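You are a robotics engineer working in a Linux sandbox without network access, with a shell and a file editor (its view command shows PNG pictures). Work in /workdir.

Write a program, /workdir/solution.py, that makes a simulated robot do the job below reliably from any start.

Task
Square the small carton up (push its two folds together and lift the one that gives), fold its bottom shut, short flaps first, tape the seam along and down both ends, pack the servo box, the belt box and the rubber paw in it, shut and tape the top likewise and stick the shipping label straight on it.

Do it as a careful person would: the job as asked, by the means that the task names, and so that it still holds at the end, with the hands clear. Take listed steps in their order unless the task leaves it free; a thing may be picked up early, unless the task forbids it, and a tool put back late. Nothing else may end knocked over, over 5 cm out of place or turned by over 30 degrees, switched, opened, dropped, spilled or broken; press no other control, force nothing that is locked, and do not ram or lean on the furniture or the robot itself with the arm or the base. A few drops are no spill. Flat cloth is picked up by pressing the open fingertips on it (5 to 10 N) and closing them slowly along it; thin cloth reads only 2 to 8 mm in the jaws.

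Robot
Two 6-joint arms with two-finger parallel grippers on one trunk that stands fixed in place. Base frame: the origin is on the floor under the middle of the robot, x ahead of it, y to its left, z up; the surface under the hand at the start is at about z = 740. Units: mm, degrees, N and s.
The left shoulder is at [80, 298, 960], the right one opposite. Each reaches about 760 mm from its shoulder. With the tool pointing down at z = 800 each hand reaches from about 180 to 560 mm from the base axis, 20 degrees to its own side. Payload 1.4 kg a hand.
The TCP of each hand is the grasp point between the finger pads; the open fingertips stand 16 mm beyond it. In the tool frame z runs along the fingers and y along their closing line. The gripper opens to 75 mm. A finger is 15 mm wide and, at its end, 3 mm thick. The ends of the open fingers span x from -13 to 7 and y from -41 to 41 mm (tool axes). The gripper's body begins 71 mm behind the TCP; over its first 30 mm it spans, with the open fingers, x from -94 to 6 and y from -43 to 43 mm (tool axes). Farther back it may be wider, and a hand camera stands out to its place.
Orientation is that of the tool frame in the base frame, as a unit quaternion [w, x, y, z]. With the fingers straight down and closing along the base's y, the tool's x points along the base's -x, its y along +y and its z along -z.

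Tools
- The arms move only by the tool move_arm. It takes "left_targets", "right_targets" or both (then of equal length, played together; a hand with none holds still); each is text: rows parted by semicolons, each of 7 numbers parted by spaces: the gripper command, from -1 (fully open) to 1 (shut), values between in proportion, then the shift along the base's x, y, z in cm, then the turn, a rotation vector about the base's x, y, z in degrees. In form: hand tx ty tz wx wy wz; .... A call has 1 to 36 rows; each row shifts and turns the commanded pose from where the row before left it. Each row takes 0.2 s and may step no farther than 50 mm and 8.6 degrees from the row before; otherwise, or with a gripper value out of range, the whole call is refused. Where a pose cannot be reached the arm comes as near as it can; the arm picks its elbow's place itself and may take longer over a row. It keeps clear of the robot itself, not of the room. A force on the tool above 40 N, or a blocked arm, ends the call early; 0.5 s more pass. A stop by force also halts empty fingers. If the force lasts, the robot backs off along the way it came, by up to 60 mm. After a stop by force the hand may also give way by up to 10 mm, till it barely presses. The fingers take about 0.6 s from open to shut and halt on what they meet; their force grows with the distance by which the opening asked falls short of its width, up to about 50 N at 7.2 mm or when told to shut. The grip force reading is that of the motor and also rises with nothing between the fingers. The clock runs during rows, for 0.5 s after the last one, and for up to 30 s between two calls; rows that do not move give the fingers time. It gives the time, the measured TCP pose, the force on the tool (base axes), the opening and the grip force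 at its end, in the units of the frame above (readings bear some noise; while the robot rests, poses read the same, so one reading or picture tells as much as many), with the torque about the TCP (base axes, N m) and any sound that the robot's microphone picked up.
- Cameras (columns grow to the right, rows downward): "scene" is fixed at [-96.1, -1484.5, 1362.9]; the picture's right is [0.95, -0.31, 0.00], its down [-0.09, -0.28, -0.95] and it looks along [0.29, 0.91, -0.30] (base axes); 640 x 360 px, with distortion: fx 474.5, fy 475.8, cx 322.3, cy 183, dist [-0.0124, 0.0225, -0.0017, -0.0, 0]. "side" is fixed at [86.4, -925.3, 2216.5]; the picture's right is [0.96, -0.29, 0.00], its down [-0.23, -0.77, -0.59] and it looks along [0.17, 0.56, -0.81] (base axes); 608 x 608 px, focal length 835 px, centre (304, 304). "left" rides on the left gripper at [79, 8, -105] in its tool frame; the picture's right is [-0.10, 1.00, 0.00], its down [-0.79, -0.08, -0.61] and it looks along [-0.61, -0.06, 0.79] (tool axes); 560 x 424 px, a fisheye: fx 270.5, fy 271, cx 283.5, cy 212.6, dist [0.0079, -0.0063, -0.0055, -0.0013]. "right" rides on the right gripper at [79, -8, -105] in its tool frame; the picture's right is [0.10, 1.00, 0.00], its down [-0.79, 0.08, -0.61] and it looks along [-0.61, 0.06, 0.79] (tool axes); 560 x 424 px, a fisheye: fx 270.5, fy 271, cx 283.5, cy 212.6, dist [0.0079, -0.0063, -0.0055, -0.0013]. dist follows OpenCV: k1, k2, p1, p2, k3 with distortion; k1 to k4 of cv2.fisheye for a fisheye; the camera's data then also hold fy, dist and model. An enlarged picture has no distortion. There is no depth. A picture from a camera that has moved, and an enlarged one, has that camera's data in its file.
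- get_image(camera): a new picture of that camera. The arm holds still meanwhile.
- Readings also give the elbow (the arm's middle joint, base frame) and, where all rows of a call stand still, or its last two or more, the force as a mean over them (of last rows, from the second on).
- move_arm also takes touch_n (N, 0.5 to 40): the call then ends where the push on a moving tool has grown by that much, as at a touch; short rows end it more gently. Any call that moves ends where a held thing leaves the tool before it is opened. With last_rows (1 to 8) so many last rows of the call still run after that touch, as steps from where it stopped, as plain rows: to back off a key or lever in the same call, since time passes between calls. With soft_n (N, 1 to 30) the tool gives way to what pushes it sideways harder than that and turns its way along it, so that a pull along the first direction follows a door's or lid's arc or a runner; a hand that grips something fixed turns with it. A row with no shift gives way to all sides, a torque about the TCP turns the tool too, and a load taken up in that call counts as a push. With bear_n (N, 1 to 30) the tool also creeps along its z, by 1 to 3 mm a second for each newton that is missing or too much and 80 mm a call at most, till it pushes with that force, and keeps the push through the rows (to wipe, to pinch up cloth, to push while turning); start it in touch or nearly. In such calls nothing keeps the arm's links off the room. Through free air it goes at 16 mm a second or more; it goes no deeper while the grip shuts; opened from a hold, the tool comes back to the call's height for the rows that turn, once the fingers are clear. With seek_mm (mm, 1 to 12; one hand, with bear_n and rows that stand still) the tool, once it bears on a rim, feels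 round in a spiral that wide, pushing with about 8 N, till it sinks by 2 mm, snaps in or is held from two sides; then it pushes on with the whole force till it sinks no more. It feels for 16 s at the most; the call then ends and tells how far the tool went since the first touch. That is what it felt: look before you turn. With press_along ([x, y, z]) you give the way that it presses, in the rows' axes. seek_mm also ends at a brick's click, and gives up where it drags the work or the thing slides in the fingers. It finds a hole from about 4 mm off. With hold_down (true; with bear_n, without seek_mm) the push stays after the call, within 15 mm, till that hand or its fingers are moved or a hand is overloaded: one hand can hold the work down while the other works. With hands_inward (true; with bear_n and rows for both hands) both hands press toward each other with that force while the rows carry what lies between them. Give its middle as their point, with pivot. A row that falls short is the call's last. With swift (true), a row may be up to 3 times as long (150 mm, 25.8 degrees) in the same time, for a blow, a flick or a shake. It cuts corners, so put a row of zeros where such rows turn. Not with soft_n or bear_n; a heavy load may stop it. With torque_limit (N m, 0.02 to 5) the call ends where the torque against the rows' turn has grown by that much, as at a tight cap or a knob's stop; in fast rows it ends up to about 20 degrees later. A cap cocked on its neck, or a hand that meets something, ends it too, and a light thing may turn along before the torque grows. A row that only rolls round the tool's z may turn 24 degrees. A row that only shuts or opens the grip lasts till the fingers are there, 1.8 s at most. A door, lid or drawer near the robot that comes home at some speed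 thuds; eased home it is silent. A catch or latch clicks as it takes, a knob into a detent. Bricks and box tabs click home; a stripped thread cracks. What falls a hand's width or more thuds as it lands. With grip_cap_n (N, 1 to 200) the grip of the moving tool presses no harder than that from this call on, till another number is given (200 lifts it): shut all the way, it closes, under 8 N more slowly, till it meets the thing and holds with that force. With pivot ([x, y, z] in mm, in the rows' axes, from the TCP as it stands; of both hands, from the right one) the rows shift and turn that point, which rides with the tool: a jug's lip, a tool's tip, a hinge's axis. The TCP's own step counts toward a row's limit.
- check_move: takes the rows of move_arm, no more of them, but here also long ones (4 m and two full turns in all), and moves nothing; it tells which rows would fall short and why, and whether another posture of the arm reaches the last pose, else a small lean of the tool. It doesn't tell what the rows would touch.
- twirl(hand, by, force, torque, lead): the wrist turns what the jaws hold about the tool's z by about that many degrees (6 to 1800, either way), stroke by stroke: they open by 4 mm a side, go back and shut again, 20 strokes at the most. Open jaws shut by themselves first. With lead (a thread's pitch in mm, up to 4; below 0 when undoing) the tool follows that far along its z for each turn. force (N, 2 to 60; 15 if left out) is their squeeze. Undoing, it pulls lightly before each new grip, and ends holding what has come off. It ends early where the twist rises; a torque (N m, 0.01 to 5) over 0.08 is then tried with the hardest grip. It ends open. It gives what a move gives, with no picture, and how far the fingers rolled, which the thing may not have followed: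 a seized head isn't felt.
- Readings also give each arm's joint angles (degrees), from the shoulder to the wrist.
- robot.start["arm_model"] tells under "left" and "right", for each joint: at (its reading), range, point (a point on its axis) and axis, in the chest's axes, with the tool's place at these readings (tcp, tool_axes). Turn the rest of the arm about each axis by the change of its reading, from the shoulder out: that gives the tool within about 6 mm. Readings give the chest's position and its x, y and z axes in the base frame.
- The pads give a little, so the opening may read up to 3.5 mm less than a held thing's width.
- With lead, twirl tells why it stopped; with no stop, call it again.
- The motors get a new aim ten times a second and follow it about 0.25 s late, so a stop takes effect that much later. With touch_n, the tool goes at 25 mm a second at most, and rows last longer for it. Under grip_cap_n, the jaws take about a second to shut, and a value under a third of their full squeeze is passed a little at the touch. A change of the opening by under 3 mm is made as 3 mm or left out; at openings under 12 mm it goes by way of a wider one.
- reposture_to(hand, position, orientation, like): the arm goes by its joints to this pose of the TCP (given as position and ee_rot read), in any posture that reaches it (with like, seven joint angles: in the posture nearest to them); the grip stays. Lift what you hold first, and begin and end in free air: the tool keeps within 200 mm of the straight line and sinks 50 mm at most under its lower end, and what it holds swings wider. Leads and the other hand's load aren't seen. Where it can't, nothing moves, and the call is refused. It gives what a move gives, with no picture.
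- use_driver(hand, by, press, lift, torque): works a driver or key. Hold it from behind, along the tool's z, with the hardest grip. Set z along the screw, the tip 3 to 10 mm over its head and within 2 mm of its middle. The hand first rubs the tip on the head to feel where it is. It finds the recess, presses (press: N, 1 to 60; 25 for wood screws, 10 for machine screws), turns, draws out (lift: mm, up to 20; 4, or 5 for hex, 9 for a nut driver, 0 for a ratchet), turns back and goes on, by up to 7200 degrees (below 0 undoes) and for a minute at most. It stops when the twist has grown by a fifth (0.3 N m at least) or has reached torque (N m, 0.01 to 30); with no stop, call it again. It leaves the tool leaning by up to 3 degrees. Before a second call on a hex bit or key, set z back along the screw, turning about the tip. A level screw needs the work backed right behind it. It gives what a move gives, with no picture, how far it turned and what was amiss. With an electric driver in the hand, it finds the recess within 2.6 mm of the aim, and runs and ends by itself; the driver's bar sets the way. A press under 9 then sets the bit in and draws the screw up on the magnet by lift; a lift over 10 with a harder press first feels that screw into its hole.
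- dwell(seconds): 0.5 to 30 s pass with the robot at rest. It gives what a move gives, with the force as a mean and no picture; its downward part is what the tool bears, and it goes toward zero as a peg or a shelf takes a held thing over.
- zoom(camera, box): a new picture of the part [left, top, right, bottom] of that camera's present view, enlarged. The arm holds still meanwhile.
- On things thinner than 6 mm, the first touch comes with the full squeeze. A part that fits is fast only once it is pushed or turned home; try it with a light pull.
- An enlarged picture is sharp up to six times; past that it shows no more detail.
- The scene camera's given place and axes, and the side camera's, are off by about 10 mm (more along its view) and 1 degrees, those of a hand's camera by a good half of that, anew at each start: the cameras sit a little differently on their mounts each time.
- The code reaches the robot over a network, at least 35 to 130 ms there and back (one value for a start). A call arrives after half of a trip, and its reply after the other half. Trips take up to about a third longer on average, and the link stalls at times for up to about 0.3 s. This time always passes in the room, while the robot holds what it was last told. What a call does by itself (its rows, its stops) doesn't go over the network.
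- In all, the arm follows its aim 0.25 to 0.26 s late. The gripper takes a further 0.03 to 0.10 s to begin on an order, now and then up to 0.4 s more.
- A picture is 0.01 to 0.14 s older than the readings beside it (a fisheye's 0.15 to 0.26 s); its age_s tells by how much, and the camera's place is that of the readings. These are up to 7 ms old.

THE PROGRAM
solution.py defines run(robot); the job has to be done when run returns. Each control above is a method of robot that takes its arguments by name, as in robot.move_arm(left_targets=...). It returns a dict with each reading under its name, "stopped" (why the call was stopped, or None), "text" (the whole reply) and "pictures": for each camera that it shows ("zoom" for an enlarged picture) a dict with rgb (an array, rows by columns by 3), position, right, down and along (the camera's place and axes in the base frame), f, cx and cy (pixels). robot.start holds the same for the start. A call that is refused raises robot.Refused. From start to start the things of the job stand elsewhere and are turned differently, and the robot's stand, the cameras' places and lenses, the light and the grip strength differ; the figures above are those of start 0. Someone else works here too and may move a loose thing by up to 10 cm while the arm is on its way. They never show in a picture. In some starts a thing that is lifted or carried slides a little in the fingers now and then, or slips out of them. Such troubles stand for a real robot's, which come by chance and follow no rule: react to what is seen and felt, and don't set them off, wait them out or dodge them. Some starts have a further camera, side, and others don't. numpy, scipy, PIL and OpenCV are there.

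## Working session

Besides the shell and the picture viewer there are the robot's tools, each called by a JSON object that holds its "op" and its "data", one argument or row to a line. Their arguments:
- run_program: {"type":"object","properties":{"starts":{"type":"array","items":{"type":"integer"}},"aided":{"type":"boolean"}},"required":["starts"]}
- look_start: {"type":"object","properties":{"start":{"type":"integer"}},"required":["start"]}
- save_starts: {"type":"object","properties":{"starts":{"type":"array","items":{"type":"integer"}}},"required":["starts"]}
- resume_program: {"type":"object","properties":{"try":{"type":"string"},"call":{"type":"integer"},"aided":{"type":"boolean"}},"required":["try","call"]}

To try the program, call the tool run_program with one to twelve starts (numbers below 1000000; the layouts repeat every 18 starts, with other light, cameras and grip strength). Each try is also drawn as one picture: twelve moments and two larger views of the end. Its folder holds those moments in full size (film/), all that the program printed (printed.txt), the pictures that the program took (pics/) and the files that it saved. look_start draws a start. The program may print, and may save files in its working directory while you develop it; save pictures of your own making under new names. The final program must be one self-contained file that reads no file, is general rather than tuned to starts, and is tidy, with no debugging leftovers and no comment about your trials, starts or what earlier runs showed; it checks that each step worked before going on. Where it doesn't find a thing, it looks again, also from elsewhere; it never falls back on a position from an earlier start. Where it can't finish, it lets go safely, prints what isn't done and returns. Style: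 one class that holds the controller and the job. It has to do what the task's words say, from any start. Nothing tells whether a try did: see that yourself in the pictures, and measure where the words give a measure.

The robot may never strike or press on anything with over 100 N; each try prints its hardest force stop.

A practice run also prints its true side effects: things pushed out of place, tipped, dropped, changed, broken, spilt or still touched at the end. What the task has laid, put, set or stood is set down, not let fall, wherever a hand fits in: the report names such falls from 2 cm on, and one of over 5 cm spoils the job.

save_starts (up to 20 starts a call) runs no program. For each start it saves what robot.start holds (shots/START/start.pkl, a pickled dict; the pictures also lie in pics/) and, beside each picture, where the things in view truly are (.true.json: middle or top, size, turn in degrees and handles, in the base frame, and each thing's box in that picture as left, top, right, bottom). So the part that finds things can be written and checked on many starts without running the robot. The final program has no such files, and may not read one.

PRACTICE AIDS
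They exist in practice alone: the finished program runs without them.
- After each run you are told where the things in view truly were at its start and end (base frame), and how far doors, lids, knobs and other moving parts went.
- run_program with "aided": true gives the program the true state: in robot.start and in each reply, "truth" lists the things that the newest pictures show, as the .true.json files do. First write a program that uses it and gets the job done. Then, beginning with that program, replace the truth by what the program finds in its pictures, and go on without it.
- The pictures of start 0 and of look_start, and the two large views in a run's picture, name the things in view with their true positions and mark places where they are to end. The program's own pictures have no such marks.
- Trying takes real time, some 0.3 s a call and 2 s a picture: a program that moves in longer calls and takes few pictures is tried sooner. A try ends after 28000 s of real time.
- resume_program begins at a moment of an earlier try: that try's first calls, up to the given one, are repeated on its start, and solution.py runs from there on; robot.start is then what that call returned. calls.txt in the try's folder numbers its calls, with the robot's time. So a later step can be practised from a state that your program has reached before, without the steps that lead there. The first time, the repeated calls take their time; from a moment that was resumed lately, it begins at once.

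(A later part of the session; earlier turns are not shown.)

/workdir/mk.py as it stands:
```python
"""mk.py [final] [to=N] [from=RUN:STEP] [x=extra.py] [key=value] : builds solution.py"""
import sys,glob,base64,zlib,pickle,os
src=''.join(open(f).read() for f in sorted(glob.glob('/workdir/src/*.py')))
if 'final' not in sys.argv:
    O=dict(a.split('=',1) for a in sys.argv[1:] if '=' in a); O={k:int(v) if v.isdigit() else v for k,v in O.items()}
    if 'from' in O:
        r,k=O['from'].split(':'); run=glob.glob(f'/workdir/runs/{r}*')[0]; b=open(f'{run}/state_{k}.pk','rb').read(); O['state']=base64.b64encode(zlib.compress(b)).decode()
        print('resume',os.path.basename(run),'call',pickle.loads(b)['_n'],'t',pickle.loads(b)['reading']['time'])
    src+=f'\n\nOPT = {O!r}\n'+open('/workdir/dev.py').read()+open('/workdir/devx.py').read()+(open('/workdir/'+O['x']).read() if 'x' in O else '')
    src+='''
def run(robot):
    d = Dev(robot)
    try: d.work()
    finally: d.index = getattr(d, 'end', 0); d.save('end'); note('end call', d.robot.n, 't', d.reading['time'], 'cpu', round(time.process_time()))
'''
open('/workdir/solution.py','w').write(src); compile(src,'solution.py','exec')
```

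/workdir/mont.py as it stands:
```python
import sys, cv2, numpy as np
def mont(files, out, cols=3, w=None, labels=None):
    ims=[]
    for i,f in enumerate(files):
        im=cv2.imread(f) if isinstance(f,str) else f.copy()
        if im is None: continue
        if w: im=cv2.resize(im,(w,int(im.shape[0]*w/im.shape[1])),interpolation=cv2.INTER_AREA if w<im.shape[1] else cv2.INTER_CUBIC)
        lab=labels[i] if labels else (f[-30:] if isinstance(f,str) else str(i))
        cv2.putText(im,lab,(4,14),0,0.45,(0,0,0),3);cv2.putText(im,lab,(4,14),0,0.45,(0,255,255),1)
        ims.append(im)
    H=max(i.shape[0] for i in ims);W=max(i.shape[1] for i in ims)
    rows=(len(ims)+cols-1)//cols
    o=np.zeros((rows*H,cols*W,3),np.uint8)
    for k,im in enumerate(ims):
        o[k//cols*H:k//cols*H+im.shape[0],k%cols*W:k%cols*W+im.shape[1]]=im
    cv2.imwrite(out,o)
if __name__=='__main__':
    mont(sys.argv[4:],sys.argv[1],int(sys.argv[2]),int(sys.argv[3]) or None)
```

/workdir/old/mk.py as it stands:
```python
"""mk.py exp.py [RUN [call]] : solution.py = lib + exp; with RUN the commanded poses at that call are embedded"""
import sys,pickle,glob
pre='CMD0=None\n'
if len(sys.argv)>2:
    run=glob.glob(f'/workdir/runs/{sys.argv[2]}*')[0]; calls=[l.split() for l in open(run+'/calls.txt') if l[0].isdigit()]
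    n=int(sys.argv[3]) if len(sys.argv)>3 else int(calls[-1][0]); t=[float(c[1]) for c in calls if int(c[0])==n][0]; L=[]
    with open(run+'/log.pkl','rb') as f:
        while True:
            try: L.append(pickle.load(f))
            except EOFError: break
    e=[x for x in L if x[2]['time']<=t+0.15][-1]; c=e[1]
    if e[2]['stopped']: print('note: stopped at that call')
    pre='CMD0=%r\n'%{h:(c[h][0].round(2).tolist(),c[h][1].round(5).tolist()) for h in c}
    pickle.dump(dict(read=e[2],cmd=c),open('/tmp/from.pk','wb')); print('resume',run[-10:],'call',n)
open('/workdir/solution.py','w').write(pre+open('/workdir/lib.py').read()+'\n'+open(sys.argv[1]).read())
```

View /workdir/runs/099_start146/film.png

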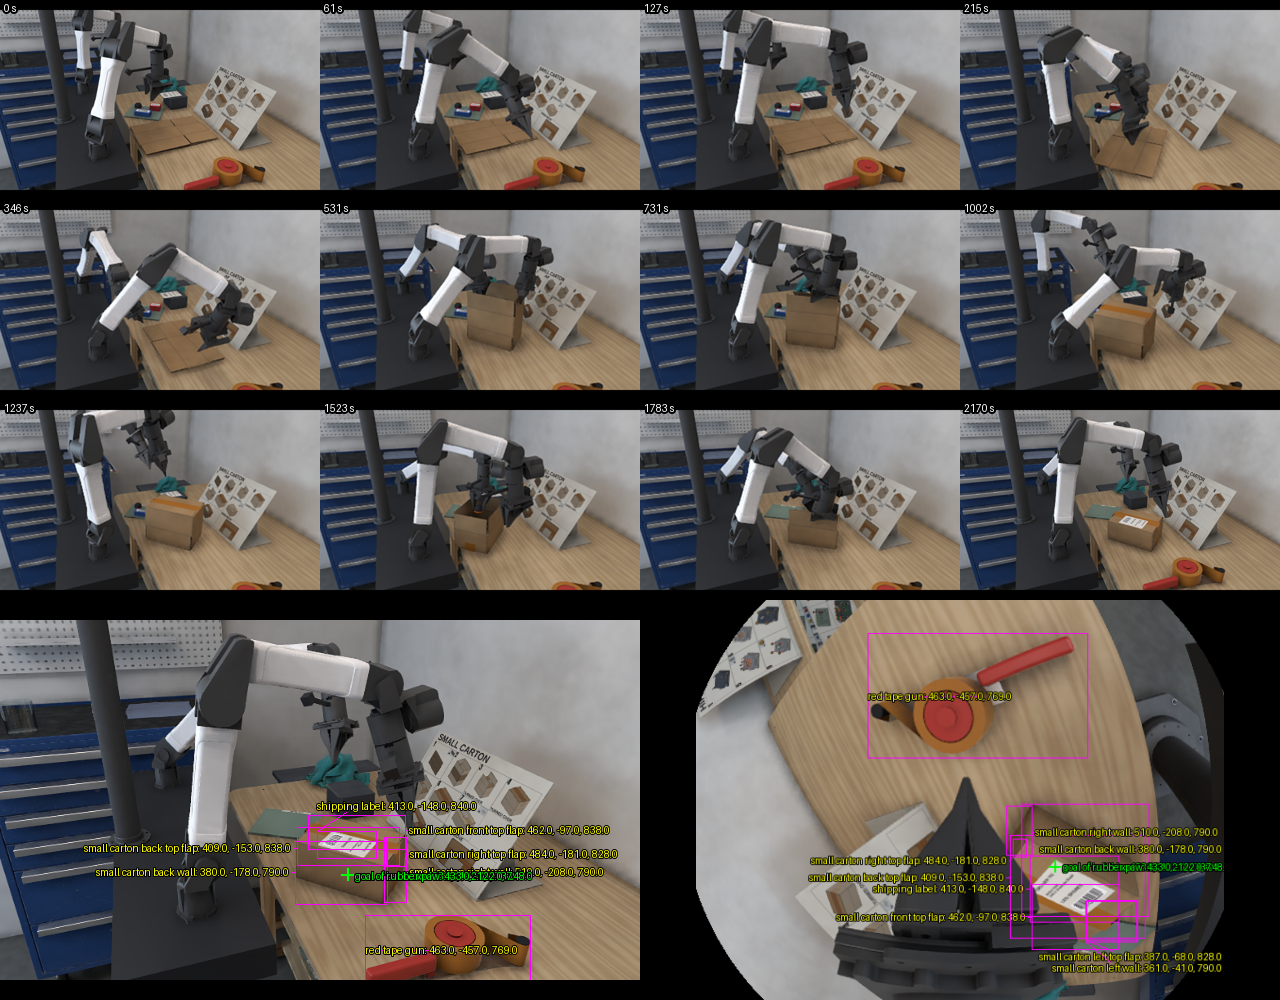

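```bash
cd /workdir/runs/099_start146/pics && python3 /workdir/mont.py /workdir/v/a.png 4 480 462_left.png 463_right.png 484_left.png 485_right.png 506_left.png 507_right.png 523_left.png 524_right.png 545_left.png 546_right.png 563_left.png 564_right.png 586_left.png 587_right.png 611_left.png 612_right.png 632_left.png 633_right.png 647_left.png 648_right.png; sed -n '440,620p' ../calls.txt | awk '{printf "%s:%s:%s ", $1,$2,substr($4,1,4)}' | cut -c1-3500
```

```text
440:979.7:move 441:980.6:move 442:983.2:move 443:984.6:move 444:986.5:move 445:988.3:move 446:989.5:move 447:990.9:move 448:992.6:move 449:994.2:move 450:995.6:move 451:996.9:move 452:998.6:move 453:1000.0:move 454:1002.5:move 455:1008.1:move 456:1008.3:get_ 457:1008.4:get_ 458:1019.5:move 459:1023.4:move 460:1026.8:move 461:1028.4:move 462:1029.3:move 463:1031.9:move 464:1032.7:move 465:1033.9:move 466:1035.2:move 467:1036.4:move 468:1037.2:move 469:1038.9:move 470:1040.1:move 471:1043.2:move 472:1048.2:move 473:1048.3:get_ 474:1048.4:get_ 475:1053.7:move 476:1057.3:move 477:1061.1:move 478:1062.8:move 479:1063.8:move 480:1066.4:move 481:1067.8:move 482:1069.7:move 483:1071.6:move 484:1072.8:move 485:1074.5:move 486:1076.2:move 487:1077.8:move 488:1079.2:move 489:1080.5:move 490:1082.1:move 491:1083.6:move 492:1086.3:move 493:1091.7:move 494:1091.8:get_ 495:1092.0:get_ 496:1103.7:move 497:1108.8:move 498:1112.6:move 499:1114.3:move 500:1115.3:move 501:1117.8:move 502:1118.7:move 503:1120.2:move 504:1121.7:move 505:1122.9:move 506:1123.7:move 507:1125.4:move 508:1126.6:move 509:1129.9:move 510:1135.3:move 511:1135.4:get_ 512:1135.5:get_ 513:1141.1:move 514:1144.8:move 515:1148.6:move 516:1150.2:move 517:1151.2:move 518:1153.9:move 519:1155.3:move 520:1157.1:move 521:1158.9:move 522:1160.2:move 523:1161.6:move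 524:1163.4:move 525:1165.0:move 526:1166.5:move 527:1167.7:move 528:1169.1:move 529:1170.6:move 530:1173.2:move 531:1174.0:repo 532:1180.1:move 533:1180.2:get_ 534:1180.3:get_ 535:1188.9:move 536:1190.0:move 537:1194.8:move 538:1194.9:get_ 539:1199.1:move 540:1205.4:move 541:1205.5:get_ 542:1205.6:get_ 543:1209.7:move 544:1215.3:move 545:1217.0:move 546:1217.8:move 547:1220.5:move 548:1221.6:move 549:1222.8:move 550:1224.0:move 551:1225.3:move 552:1226.2:move 553:1227.8:move 554:1229.2:move 555:1232.3:move 556:1237.2:move 557:1237.3:get_ 558:1237.4:get_ 559:1242.6:move 560:1247.3:move 561:1248.9:move 562:1249.9:move 563:1252.7:move 564:1254.1:move 565:1256.1:move 566:1257.7:move 567:1259.0:move 568:1260.5:move 569:1261.9:move 570:1263.5:move 571:1265.0:move 572:1266.2:move 573:1268.0:move 574:1269.2:move 575:1271.9:move 576:1272.7:repo 577:1278.0:move 578:1278.1:get_ 579:1278.2:get_ 580:1289.2:move 581:1291.0:move 582:1291.8:move 583:1293.2:move 584:1294.0:move 585:1295.1:move 586:1301.6:move 587:1302.8:move 588:1303.9:move 589:1305.7:move 590:1306.9:move 591:1310.4:move 592:1310.5:get_ 593:1310.7:get_ 594:1318.4:move 595:1319.3:move 596:1320.1:move 597:1321.5:move 598:1322.3:move 599:1323.4:move 600:1325.8:move 601:1326.8:move 602:1327.8:move 603:1329.3:move 604:1330.9:move 605:1335.8:move 606:1335.9:get_ 607:1336.0:get_ 608:1343.5:move 609:1343.6:get_ 610:1347.7:move 611:1351.1:move 612:1351.2:get_ 613:1359.5:move 614:1361.5:move 615:1362.6:move 616:1363.4:move 617:1363.5:get_ 618:1365.1:move 619:1366.5:move 620:1367.5:move 
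```

View /workdir/v/a.png

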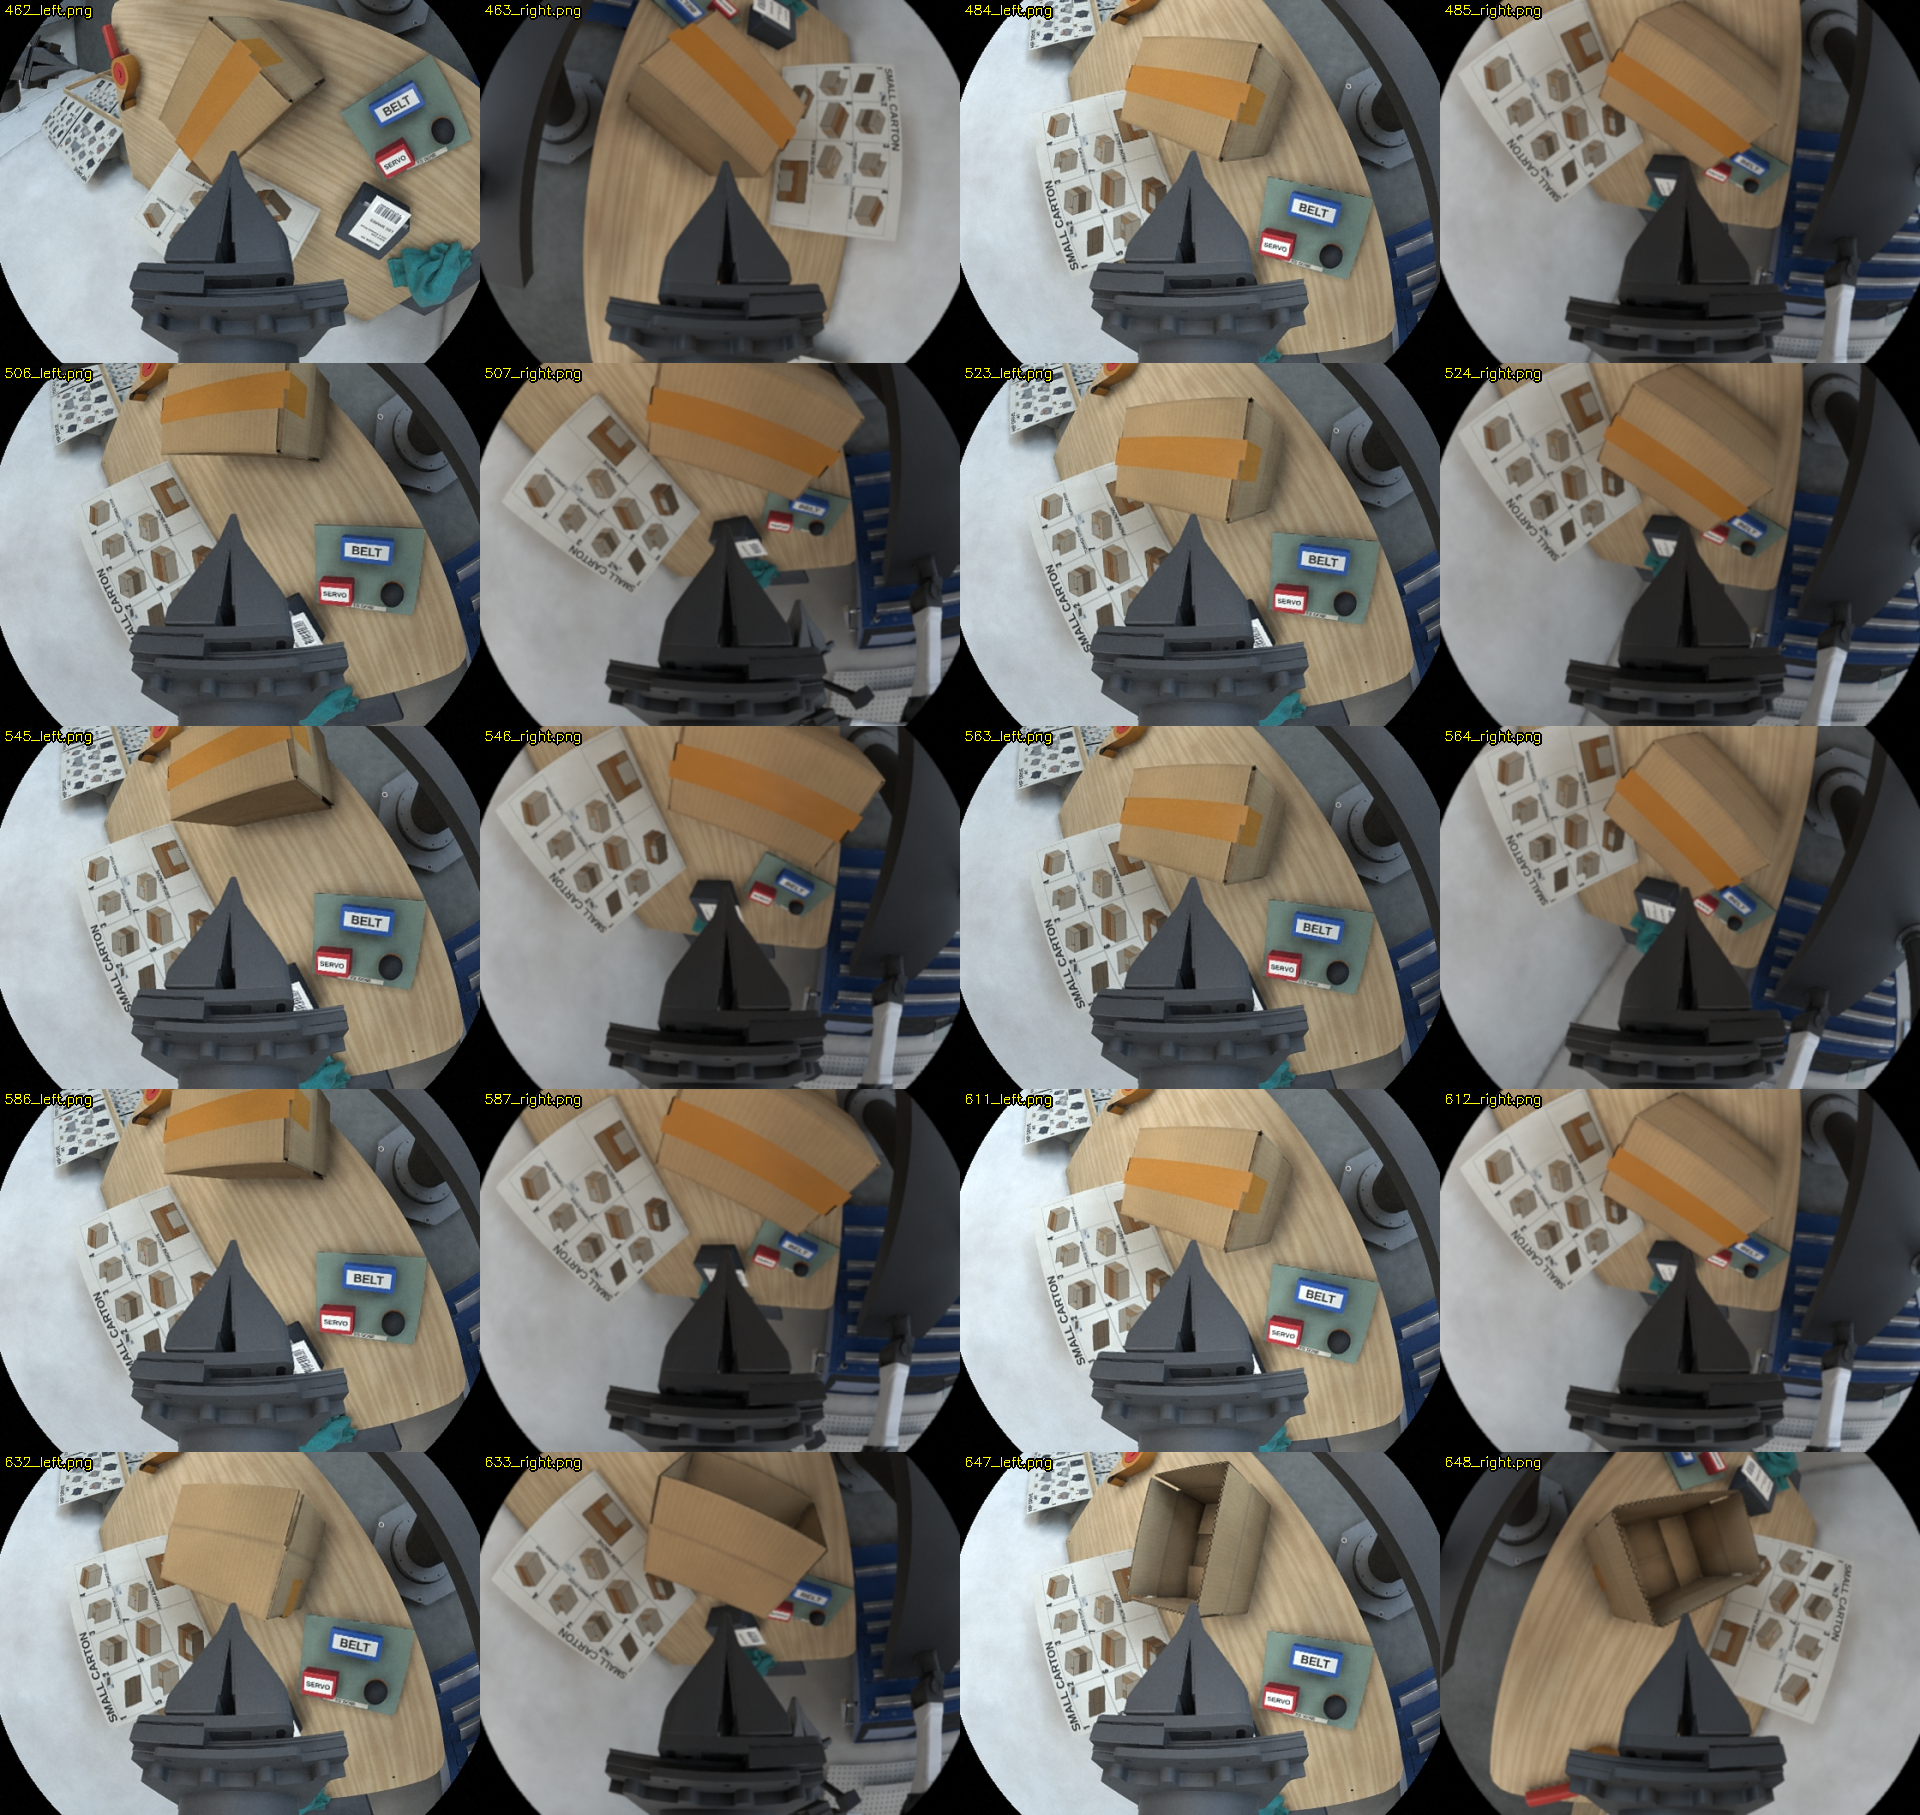

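```bash
cd /workdir && cp solution.py old/final_099.py && for r in runs/09[78]*; do echo $r $(sed -n '/== 9 /,/== 10 /p' $r/notes.txt | grep -c carton); done | tr '\n' ';'; echo; awk '$1>=372 && $1<=400' runs/098_start143/moves.txt | cut -c1-200; python3 mk.py to=9
```

```text
runs/097_start130 4;runs/097_start131 3;runs/097_start132 3;runs/097_start133 3;runs/097_start134 3;runs/097_start135 3;runs/097_start136 3;runs/097_start137 3;runs/097_start138 3;runs/097_start139 3;runs/098_start130 3;runs/098_start136 3;runs/098_start140 3;runs/098_start141 3;runs/098_start142 3;runs/098_start143 3;
381 clasp | l at 326 -11 899 miss 0 4 -6 lag 0 3 -4 0 0 0 F -0 -1 1 w 74.9 | r at 545 -144 899 miss -1 1 -6 lag -0 1 -4 0 0 0 F 2 0 -0 w 74.9 
382 clasp | l at 332 -10 890 miss 2 -1 3 lag 2 2 -2 0 0 0 F -1 -0 -0 w 74.9 | r at 538 -138 895 miss -1 -1 -2 lag -1 0 -5 0 0 0 F -8 -1 -1 w 74.9 
383 clasp | l at 340 -16 896 miss -0 2 -2 lag 2 3 -3 0 0 0 F -7 4 -1 w 74.9 | r at 528 -134 892 miss 3 -1 2 lag -1 1 -4 0 0 0 F 9 -2 3 w 74.9 
384 clasp | l at 341 -16 899 miss -2 2 3 lag 2 3 -2 0 0 0 F -5 4 -2 w 74.9 | r at 529 -134 896 miss 2 -1 7 lag -1 1 -1 0 0 0 F 1 -2 -0 w 74.9 
385 clasp | l at 346 -7 898 miss -1 1 5 lag 2 4 1 0 0 0 F -3 2 -1 w 74.9 | r at 529 -134 897 miss -0 -6 5 lag -2 -1 2 0 0 0 F 11 -3 1 w 74.9 
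386 clasp | l at 352 1 900 miss -0 1 2 lag 3 4 2 0 0 0 F -4 1 -1 w 74.9 | r at 524 -140 905 miss 2 -4 -2 lag -3 -2 1 0 0 0 F 1 -2 -1 w 74.9 
387 clasp | l at 357 8 901 miss 1 1 1 lag 3 4 2 0 0 0 F -3 1 -1 w 74.9 | r at 519 -145 897 miss 3 -3 5 lag -3 -2 3 0 0 0 F 3 -3 -2 w 74.9 
388 clasp | l at 359 6 899 miss -2 2 -5 lag 3 4 -0 0 0 0 F -1 2 -0 w 74.9 | r at 521 -146 905 miss 2 -2 -11 lag -3 -2 -2 0 0 0 F -2 -2 -1 w 74.9 
389 clasp | l at 347 18 891 miss -1 2 2 lag 0 2 2 0 0 0 F 2 -2 -0 w 74.9 | r at 532 -159 895 miss 2 -1 -2 lag 0 -1 -2 0 0 0 F -8 0 -1 w 74.9 
390 clasp | l at 339 26 944 miss 0 -0 4 lag 0 2 2 0 0 0 F 0 0 -2 w 74.9 | r at 539 -166 937 miss 1 1 11 lag 0 -1 -2 0 0 0 F -2 1 -2 w 74.9 
397 clasp | l at 305 -23 904 miss 1 3 -5 lag 1 2 -4 0 0 0 F 1 -0 1 w 74.9 | r at 492 -201 904 miss -2 2 -6 lag -2 1 -4 0 0 0 F 0 -0 1 w 74.9 
398 clasp | l at 309 -23 893 miss 4 -3 5 lag 3 1 -1 0 0 0 F -2 1 -1 w 74.9 | r at 481 -194 887 miss 2 1 12 lag -1 2 2 0 0 0 F 4 -0 -0 w 74.9 
399 clasp | l at 318 -34 903 miss -1 5 -4 lag 4 2 -3 0 0 0 F -6 5 -0 w 74.9 | r at 479 -187 897 miss -0 -2 1 lag -1 1 2 0 0 0 F 0 -2 -1 w 74.9 
400 clasp | l at 339 -12 911 miss -2 3 9 lag 4 2 1 0 0 0 F -4 3 -4 w 74.9 | r at 499 -165 926 miss 1 -2 -7 lag -2 1 -1 0 0 0 F -1 -3 -1 w 74.9 
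```

{"op": "run_program", "data": {
  "starts": [146],
  "aided": true
}}

```text
start 146: the program ran to its end; ended at 1054 s after 498 calls; force stops 0; side effects: none; picture: runs/100_start146/film.png
truly, at the start (base frame, mm): small carton middle [511.0, -93.0, 742.0], turned -179.0 degrees; servo box middle [440.0, 171.0, 764.0], turned 150.0 degrees; small carton inside top [510.0, -51.0, 818.0], turned -179.0 degrees; belt box middle [352.0, 130.0, 761.0], turned 145.0 degrees; rubber paw middle [352.0, 225.0, 764.0], turned -33.0 degrees; shipping label middle [552.0, 205.0, 815.0], turned -90.0 degrees; small carton back wall middle [361.0, -97.0, 751.0], turned to 178.0 degrees (shut 90.0, open 0.0); small carton back bottom flap middle [359.0, -11.0, 751.0], turned to 0.0 degrees (shut 90.0, open 0.0); small carton right bottom flap middle [324.0, -15.0, 744.0], turned to -0.0 degrees (shut 90.0, open 0.0); small carton back top flap middle [363.0, -183.0, 751.0], turned to 0.0 degrees (shut 90.0, open 0.0); small carton right top flap middle [328.0, -180.0, 744.0], turned to -0.0 degrees (shut 90.0, open 0.0); small carton front bottom flap middle [509.0, -7.0, 742.0], turned to 0.0 degrees (shut 90.0, open 0.0); small carton left wall middle [546.0, -92.0, 748.0], turned to 2.0 degrees (shut 90.0, open 0.0); small carton front top flap middle [513.0, -179.0, 742.0], turned to 0.0 degrees (shut 90.0, open 0.0); small carton left bottom flap middle [544.0, -10.0, 748.0], turned to 0.0 degrees (shut 90.0, open 0.0); order board middle [376.0, 167.0, 744.0], turned 147.0 degrees
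truly, at the end (base frame, mm): small carton middle [455.0, -95.0, 895.0], turned -46.0 degrees; servo box middle [440.0, 171.0, 764.0], turned 150.0 degrees; small carton inside top [486.0, -65.0, 819.0], turned -46.0 degrees; belt box middle [352.0, 130.0, 761.0], turned 145.0 degrees; rubber paw middle [352.0, 225.0, 764.0], turned -33.0 degrees; shipping label middle [552.0, 205.0, 815.0], turned -90.0 degrees; small carton front top flap middle [393.0, -155.0, 895.0], turned to 0.8 degrees (shut 90.0, open 0.0); small carton left wall middle [380.0, -17.0, 818.0], turned to 87.4 degrees (shut 90.0, open 0.0); small carton left bottom flap middle [434.0, -17.0, 820.0], turned to 97.9 degrees (shut 90.0, open 0.0); small carton front bottom flap middle [490.0, -61.0, 857.0], turned to 90.3 degrees (shut 90.0, open 0.0); small carton left top flap middle [321.0, -74.0, 818.0], turned to 0.0 degrees (shut 90.0, open 0.0); small carton right top flap middle [476.0, -235.0, 819.0], turned to -0.0 degrees (shut 90.0, open 0.0); small carton right wall middle [535.0, -178.0, 818.0], turned to 87.4 degrees (shut 90.0, open 0.0); small carton back bottom flap middle [494.0, -66.0, 780.0], turned to 90.3 degrees (shut 90.0, open 0.0); small carton right bottom flap middle [537.0, -124.0, 817.0], turned to 98.6 degrees (shut 90.0, open 0.0); order board middle [376.0, 167.0, 744.0], turned 147.0 degrees
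truly, parts that move: small carton back wall turns from 90 (shut) to 0 (open) degrees: 178 at the start, 45 to 178 on the way, 92.6 at the end; small carton back bottom flap turns from 90 (shut) to 0 (open) degrees: 0 at the start, -13.9 to 90.6 on the way, 90.3 at the end; small carton right bottom flap turns from 90 (shut) to 0 (open) degrees: -0 at the start, -3.8 to 170.5 on the way, 98.6 at the end; small carton back top flap turns from 90 (shut) to 0 (open) degrees: 0 at the start, 0 to 5.7 on the way, 1.1 at the end; small carton right top flap turns from 90 (shut) to 0 (open) degrees: -0 at the start, -0.1 to -0 on the way, -0 at the end; small carton front bottom flap turns from 90 (shut) to 0 (open) degrees: 0 at the start, -18.6 to 90.5 on the way, 90.3 at the end; small carton left wall turns from 90 (shut) to 0 (open) degrees: 2 at the start, 2 to 135.1 on the way, 87.4 at the end; small carton front top flap turns from 90 (shut) to 0 (open) degrees: 0 at the start, -0.3 to 2.7 on the way, 0.8 at the end
The carton is packed, taped and labelled.
```

```bash
cd /workdir && sed -n '/== 9 /,$p' runs/100_start146/notes.txt | cut -c1-200; head -3 runs/100_start146/notes.txt; grep clasp runs/100_start146/moves.txt | tail -32 | cut -c1-200; echo; awk '$1>=397 && $1<=412' runs/098_start143/moves.txt | cut -c1-200
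```

```text
== 9 tip the carton over call 459 t 969.9 cpu 89
476   carton 0.26 guess 430 -115 -44 87 90 90 90 90 fit 430 -113 -43 88 90 90 90 90 true 428 -125 -45 87 98 99 90 90 z 864 1.3s
497   carton 0.29 guess 458 -84 -45 92 0 0 0 0 fit 458 -84 -44 92 -1 2 -4 3 true 457 -97 -46 93 0 -0 1 1 z 895 1.5s
498 s9 wall 87 b 98 99 90 90 t 0 0 1 1 [455.0, -95.0, 895.0] -46.0 180
end call 498 t 1049.1 cpu 95
== 0 survey the table call 0 t 0.0 cpu 1
bench [ 430. -115.] gun [ 482.6 -434.6    1.8    0. ] carton 436 -83 -177
42   gun True 476 -441 2 0 ([468.0, -455.0, 769.0], 0.0, 0)
321 clasp | l at 367 -31 899 miss -4 4 -5 lag 2 -3 -4 0 0 0 F -5 5 -2 w 74.9 | r at 507 -200 890 miss -0 -2 4 lag -2 -0 1 0 0 0 F 0 -4 -2 w 74.9 
322 clasp | l at 366 -30 901 miss -3 3 1 lag 2 -3 -3 0 0 0 F -4 6 -1 w 74.9 | r at 506 -201 898 miss 1 -2 5 lag -2 -0 3 0 0 0 F 3 -4 -1 w 74.9 
323 clasp | l at 360 -38 901 miss -7 3 1 lag 1 -4 -2 0 0 0 F -1 2 -0 w 74.9 | r at 512 -197 911 miss 1 1 -8 lag -1 0 -1 0 0 0 F -3 -3 -1 w 74.9 
324 clasp | l at 348 -47 901 miss -4 4 2 lag 1 -3 -1 0 0 0 F -4 4 -2 w 74.7 | r at 517 -188 900 miss 2 1 2 lag -1 1 0 0 0 0 F 9 -3 1 w 74.7 
325 clasp | l at 341 -55 908 miss -4 4 -5 lag 1 -3 -4 0 0 0 F -4 2 -0 w 74.9 | r at 522 -180 897 miss 2 1 5 lag -0 2 3 0 0 0 F 1 -2 -2 w 74.9 
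326 clasp | l at 341 -56 901 miss -5 6 -8 lag 2 -2 -8 0 0 0 F -4 2 1 w 74.9 | r at 524 -179 902 miss -1 -0 -8 lag -0 1 -1 0 0 0 F 0 -2 -1 w 74.9 
327 clasp | l at 326 -41 889 miss -3 -0 4 lag -1 -1 1 0 0 0 F 0 1 -1 w 74.4 | r at 537 -186 897 miss -1 -3 -4 lag -1 -1 -3 0 0 0 F -4 0 -1 w 74.4 
328 clasp | l at 316 -37 998 miss 0 1 5 lag -1 -1 1 0 0 0 F 0 2 -2 w 74.4 | r at 546 -194 989 miss -1 1 14 lag -1 -1 -3 0 0 0 F -2 1 -3 w 74.4 
463 clasp | l at 317 -44 901 miss 1 1 -7 lag 1 1 -5 0 0 0 F -1 -1 2 w 75.0 | r at 547 -161 900 miss -1 0 -6 lag -1 0 -5 0 0 0 F 1 -1 0 w 75.0 
464 clasp | l at 323 -41 889 miss 3 -5 4 lag 2 -2 -3 0 0 0 F -3 2 0 w 75.0 | r at 541 -158 898 miss -4 1 -4 lag -2 1 -7 0 0 0 F -4 -0 0 w 75.0 
465 clasp | l at 333 -49 898 miss -2 -0 -4 lag 2 -3 -5 0 0 0 F -7 6 -0 w 75.0 | r at 529 -151 896 miss 4 -3 -2 lag -3 0 -8 0 0 0 F 8 -3 4 w 75.0 
466 clasp | l at 332 -48 899 miss -1 -1 4 lag 2 -3 -3 0 0 0 F -6 5 -2 w 75.0 | r at 528 -150 898 miss 5 -4 5 lag -3 -0 -6 0 0 0 F 9 -2 3 w 75.0 
467 clasp | l at 336 -49 900 miss 1 4 3 lag 3 -2 -2 0 0 0 F -2 -2 0 w 75.0 | r at 526 -159 898 miss 1 -9 5 lag -5 -3 -3 0 0 0 F 6 -2 1 w 75.0 
468 clasp | l at 342 -42 898 miss -0 2 4 lag 3 -1 0 0 0 0 F -5 4 -0 w 75.0 | r at 515 -178 899 miss 4 -4 4 lag -5 -3 -1 0 0 0 F -0 -2 -1 w 75.0 
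469 clasp | l at 349 -37 899 miss -1 1 3 lag 3 -1 2 0 0 0 F -1 1 -1 w 75.0 | r at 508 -190 899 miss 4 -4 4 lag -5 -3 1 0 0 0 F 3 -3 -1 w 75.0 
470 clasp | l at 350 -38 898 miss -2 2 -5 lag 3 -1 -1 0 0 0 F -3 2 -1 w 75.0 | r at 508 -192 900 miss 5 -2 -6 lag -4 -3 -2 0 0 0 F 4 -2 0 w 75.0 
471 clasp | l at 338 -25 893 miss -1 -0 1 lag 0 -0 0 0 0 0 F 2 -2 0 w 75.0 | r at 520 -204 896 miss 4 -1 -2 lag 2 -1 -2 0 0 0 F -7 2 -1 w 75.0 
472 clasp | l at 330 -17 943 miss -0 -2 5 lag 0 -0 0 0 0 0 F -1 1 -3 w 75.0 | r at 529 -212 938 miss 1 1 10 lag 2 -1 -2 0 0 0 F 0 0 -1 w 75.0 
480 clasp | l at 297 -64 904 miss 1 -0 -5 lag 0 -0 -4 0 0 0 F 1 0 1 w 75.0 | r at 481 -248 903 miss 0 4 -4 lag 0 3 -3 0 0 0 F -0 0 1 w 75.0 
481 clasp | l at 300 -67 894 miss 4 -3 4 lag 2 -2 -2 0 0 0 F -2 4 -1 w 75.0 | r at 473 -238 887 miss 2 1 12 lag 1 3 3 0 0 0 F 2 -2 0 w 75.0 
482 clasp | l at 313 -77 904 miss -5 3 -6 lag 2 -2 -5 0 0 0 F -6 5 -2 w 75.0 | r at 469 -231 897 miss 2 -2 2 lag 1 3 4 0 0 0 F 6 -4 -1 w 75.0 
483 clasp | l at 335 -57 913 miss -5 3 7 lag 2 -2 -1 0 0 0 F -4 4 -3 w 75.0 | r at 491 -210 925 miss 0 -2 -6 lag 1 2 1 0 0 0 F -2 -2 -2 w 75.0 
484 clasp | l at 291 -99 933 miss -6 0 -5 lag 0 -4 -4 0 0 0 F -5 8 -2 w 75.0 | r at 448 -252 926 miss -2 -6 2 lag -1 0 2 0 0 0 F 5 -2 -1 w 75.0 
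485 clasp | l at 247 -146 940 miss -4 4 -4 lag 0 -4 -6 0 0 0 F -2 6 -1 w 75.0 | r at 404 -299 935 miss 1 -2 1 lag -2 -0 2 0 0 0 F 5 -5 -0 w 75.0 
486 clasp | l at 265 -130 943 miss -0 11 -2 lag 3 -1 -7 0 0 0 F -2 0 2 w 75.0 | r at 424 -281 944 miss 2 2 -3 lag -0 1 1 0 0 0 F 1 -2 -1 w 75.0 
487 clasp | l at 300 -95 945 miss -5 7 -1 lag 3 -1 -7 0 0 0 F -1 -2 3 w 75.0 | r at 456 -249 946 miss 0 1 -1 lag -0 1 0 0 0 0 F 0 -2 -0 w 75.0 
488 clasp | l at 334 -59 936 miss -7 4 1 lag 3 -1 -6 0 0 0 F 0 -2 2 w 75.0 | r at 489 -215 941 miss 0 1 -3 lag 0 2 -2 0 0 0 F 0 -3 -1 w 75.0 
489 clasp | l at 367 -23 916 miss -4 4 1 lag 3 -1 -6 0 0 0 F -2 1 1 w 75.0 | r at 525 -177 921 miss 0 -1 -4 lag -0 1 -3 0 0 0 F -3 -2 -0 w 75.0 
490 clasp | l at 391 3 898 miss -3 3 -4 lag 2 -2 -8 0 0 0 F -4 3 1 w 75.0 | r at 548 -151 898 miss 1 -3 -3 lag -0 1 -5 0 0 0 F -4 -2 -1 w 75.0 
491 clasp | l at 404 17 877 miss -2 3 -3 lag 3 -1 -9 0 0 0 F -2 2 1 w 75.0 | r at 562 -135 878 miss 1 -4 -4 lag -1 0 -7 0 0 0 F -2 -3 -0 w 75.0 
492 clasp | l at 390 30 869 miss 0 2 5 lag 1 1 0 0 0 0 F 0 -0 -0 w 75.0 | r at 571 -149 875 miss 3 -1 -1 lag 2 -0 -3 0 0 0 F -5 1 -0 w 75.0 
493 clasp | l at 383 38 922 miss 1 -1 7 lag 1 1 0 0 0 0 F -1 -1 -3 w 75.0 | r at 580 -159 915 miss 2 2 14 lag 2 -0 -3 0 0 0 F 6 -2 0 w 75.0 

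397 clasp | l at 305 -23 904 miss 1 3 -5 lag 1 2 -4 0 0 0 F 1 -0 1 w 74.9 | r at 492 -201 904 miss -2 2 -6 lag -2 1 -4 0 0 0 F 0 -0 1 w 74.9 
398 clasp | l at 309 -23 893 miss 4 -3 5 lag 3 1 -1 0 0 0 F -2 1 -1 w 74.9 | r at 481 -194 887 miss 2 1 12 lag -1 2 2 0 0 0 F 4 -0 -0 w 74.9 
399 clasp | l at 318 -34 903 miss -1 5 -4 lag 4 2 -3 0 0 0 F -6 5 -0 w 74.9 | r at 479 -187 897 miss -0 -2 1 lag -1 1 2 0 0 0 F 0 -2 -1 w 74.9 
400 clasp | l at 339 -12 911 miss -2 3 9 lag 4 2 1 0 0 0 F -4 3 -4 w 74.9 | r at 499 -165 926 miss 1 -2 -7 lag -2 1 -1 0 0 0 F -1 -3 -1 w 74.9 
401 clasp | l at 300 -52 933 miss -3 2 -5 lag 4 2 -2 0 0 0 F -4 5 -2 w 74.9 | r at 460 -206 925 miss -2 -4 3 lag -3 -0 1 0 0 0 F 6 -3 -0 w 74.9 
402 clasp | l at 261 -91 939 miss -3 1 -3 lag 3 1 -3 0 0 0 F -5 8 -2 w 74.9 | r at 420 -246 935 miss 0 -3 1 lag -4 -1 1 0 0 0 F 8 -4 0 w 74.9 
403 clasp | l at 282 -73 942 miss -2 5 -1 lag 4 2 -3 0 0 0 F -2 1 1 w 74.9 | r at 440 -229 946 miss 2 3 -4 lag -2 0 -1 0 0 0 F 0 -3 -0 w 74.9 
404 clasp | l at 315 -42 946 miss -5 6 -1 lag 4 2 -4 0 0 0 F -1 0 1 w 74.9 | r at 474 -197 949 miss -1 2 -4 lag -2 0 -3 0 0 0 F -2 -3 -0 w 74.9 
405 clasp | l at 349 -7 939 miss -6 4 -1 lag 4 2 -5 0 0 0 F -2 2 1 w 74.9 | r at 508 -162 944 miss -3 -0 -7 lag -3 -0 -7 0 0 0 F -0 -4 0 w 74.9 
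406 clasp | l at 383 31 919 miss -5 2 -2 lag 3 1 -5 0 0 0 F -5 5 0 w 74.9 | r at 544 -122 925 miss -4 -4 -8 lag -5 -2 -11 0 0 0 F 1 -2 1 w 74.9 
407 clasp | l at 405 54 897 miss -2 3 -2 lag 3 1 -6 0 0 0 F -2 2 1 w 74.9 | r at 562 -101 893 miss 3 -0 2 lag -4 -2 -10 0 0 0 F -5 -4 -2 w 74.9 
408 clasp | l at 420 70 875 miss -3 2 -1 lag 3 1 -7 0 0 0 F -3 2 1 w 74.9 | r at 576 -86 883 miss 3 -1 -9 lag -4 -1 -14 0 0 0 F 2 -3 2 w 74.9 
409 clasp | l at 406 80 869 miss -1 3 5 lag 0 2 1 0 0 0 F 0 -1 -1 w 74.9 | r at 588 -97 876 miss 2 -1 -2 lag 0 -1 -6 0 0 0 F -2 -0 1 w 74.9 
410 clasp | l at 398 89 924 miss 1 0 5 lag 0 2 1 0 0 0 F -1 -1 -2 w 74.9 | r at 597 -105 914 miss -0 0 15 lag 0 -1 -6 0 0 0 F -3 -1 -2 w 74.9 
```

```bash
cd /workdir && cp old/final_099.py solution.py && ls -d runs/099* tries/099* 099* 2>/dev/null; ls; wc -l solution.py
```

```text
runs/099_start144
runs/099_start145
runs/099_start146
runs/099_start147
runs/099_start148
runs/099_start149
runs/099_start150
runs/099_start151
runs/099_start152
runs/099_start153
c.py
dev.py
devx.py
dry.py
dryx.py
e.py
e1.py
e2.py
e3.py
e4.py
e5.py
e6.py
e7.py
e8.py
e9.py
g1.py
g2.py
g3.py
g4.py
g5.py
g6.py
geo.py
lib.py
m.sh
mk.py
mont.py
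n.sh
off.py
old
pics
runs
s.py
shots
solution.py
src
start0
sub.py
sub_a.py
t1.py
t10.py
t11.py
t12.py
t13.py
t14.py
t15.py
t16.py
t17.py
t18.py
t19.py
t2.py
t20.py
t21.py
t22.py
t23.py
t24.py
t25.py
t26.py
t27.py
t28.py
t29.py
t3.py
t30.py
t31.py
t32.py
t33.py
t34.py
t4.py
t40.py
t41.py
t42.py
t43.py
t44.py
t45.py
t46.py
t47.py
t48.py
t49.py
t5.py
t50.py
t51.py
t52.py
t53.py
t54.py
t55.py
t56.py
t57.py
t58.py
t59.py
t6.py
t60.py
t61.py
t62.py
t63.py
t7.py
t8.py
t9.py
top.py
txt.py
v
x1.py
x2.py
x3.py
x4.py
x5.py
x6.py
x7.py
2149 solution.py
```

```bash
cd /workdir && for r in runs/099_start14{4,5}; do ls $r; ls $r/film; ls $r/pics | tail -20; cat $r/printed.txt; done; cat mont.py
```

```text
calls.txt
film
film.png
pics
printed.txt
solution.py
00_0s.png
01_45s.png
02_134s.png
03_194s.png
04_272s.png
05_436s.png
06_605s.png
07_930s.png
08_1101s.png
09_1290s.png
10_1594s.png
11_1858s.png
844_right.json
844_right.png
846_left.json
846_left.png
862_left.json
862_left.png
863_right.json
863_right.png
868_left.json
868_left.png
904_left.json
904_left.png
905_right.json
905_right.png
907_left.json
907_left.png
909_right.json
909_right.png
923_right.json
923_right.png
Trouble: a move ended early: the right hand has lost what it held.
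The carton is packed, taped and labelled.
calls.txt
film
film.png
pics
printed.txt
solution.py
00_0s.png
01_45s.png
02_128s.png
03_193s.png
04_279s.png
05_440s.png
06_604s.png
07_932s.png
08_1093s.png
09_1279s.png
10_1574s.png
11_1803s.png
842_right.json
842_right.png
844_left.json
844_left.png
861_left.json
861_left.png
862_right.json
862_right.png
867_left.json
867_left.png
904_left.json
904_left.png
905_right.json
905_right.png
907_left.json
907_left.png
909_right.json
909_right.png
921_right.json
921_right.png
The carton is packed, taped and labelled.
import sys, cv2, numpy as np
def mont(files, out, cols=3, w=None, labels=None):
    ims=[]
    for i,f in enumerate(files):
        im=cv2.imread(f) if isinstance(f,str) else f.copy()
        if im is None: continue
        if w: im=cv2.resize(im,(w,int(im.shape[0]*w/im.shape[1])),interpolation=cv2.INTER_AREA if w<im.shape[1] else cv2.INTER_CUBIC)
        lab=labels[i] if labels else (f[-30:] if isinstance(f,str) else str(i))
        cv2.putText(im,lab,(4,14),0,0.45,(0,0,0),3);cv2.putText(im,lab,(4,14),0,0.45,(0,255,255),1)
        ims.append(im)
    H=max(i.shape[0] for i in ims);W=max(i.shape[1] for i in ims)
    rows=(len(ims)+cols-1)//cols
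    o=np.zeros((rows*H,cols*W,3),np.uint8)
    for k,im in enumerate(ims):
        o[k//cols*H:k//cols*H+im.shape[0],k%cols*W:k%cols*W+im.shape[1]]=im
    cv2.imwrite(out,o)
if __name__=='__main__':
    mont(sys.argv[4:],sys.argv[1],int(sys.argv[2]),int(sys.argv[3]) or None)
```

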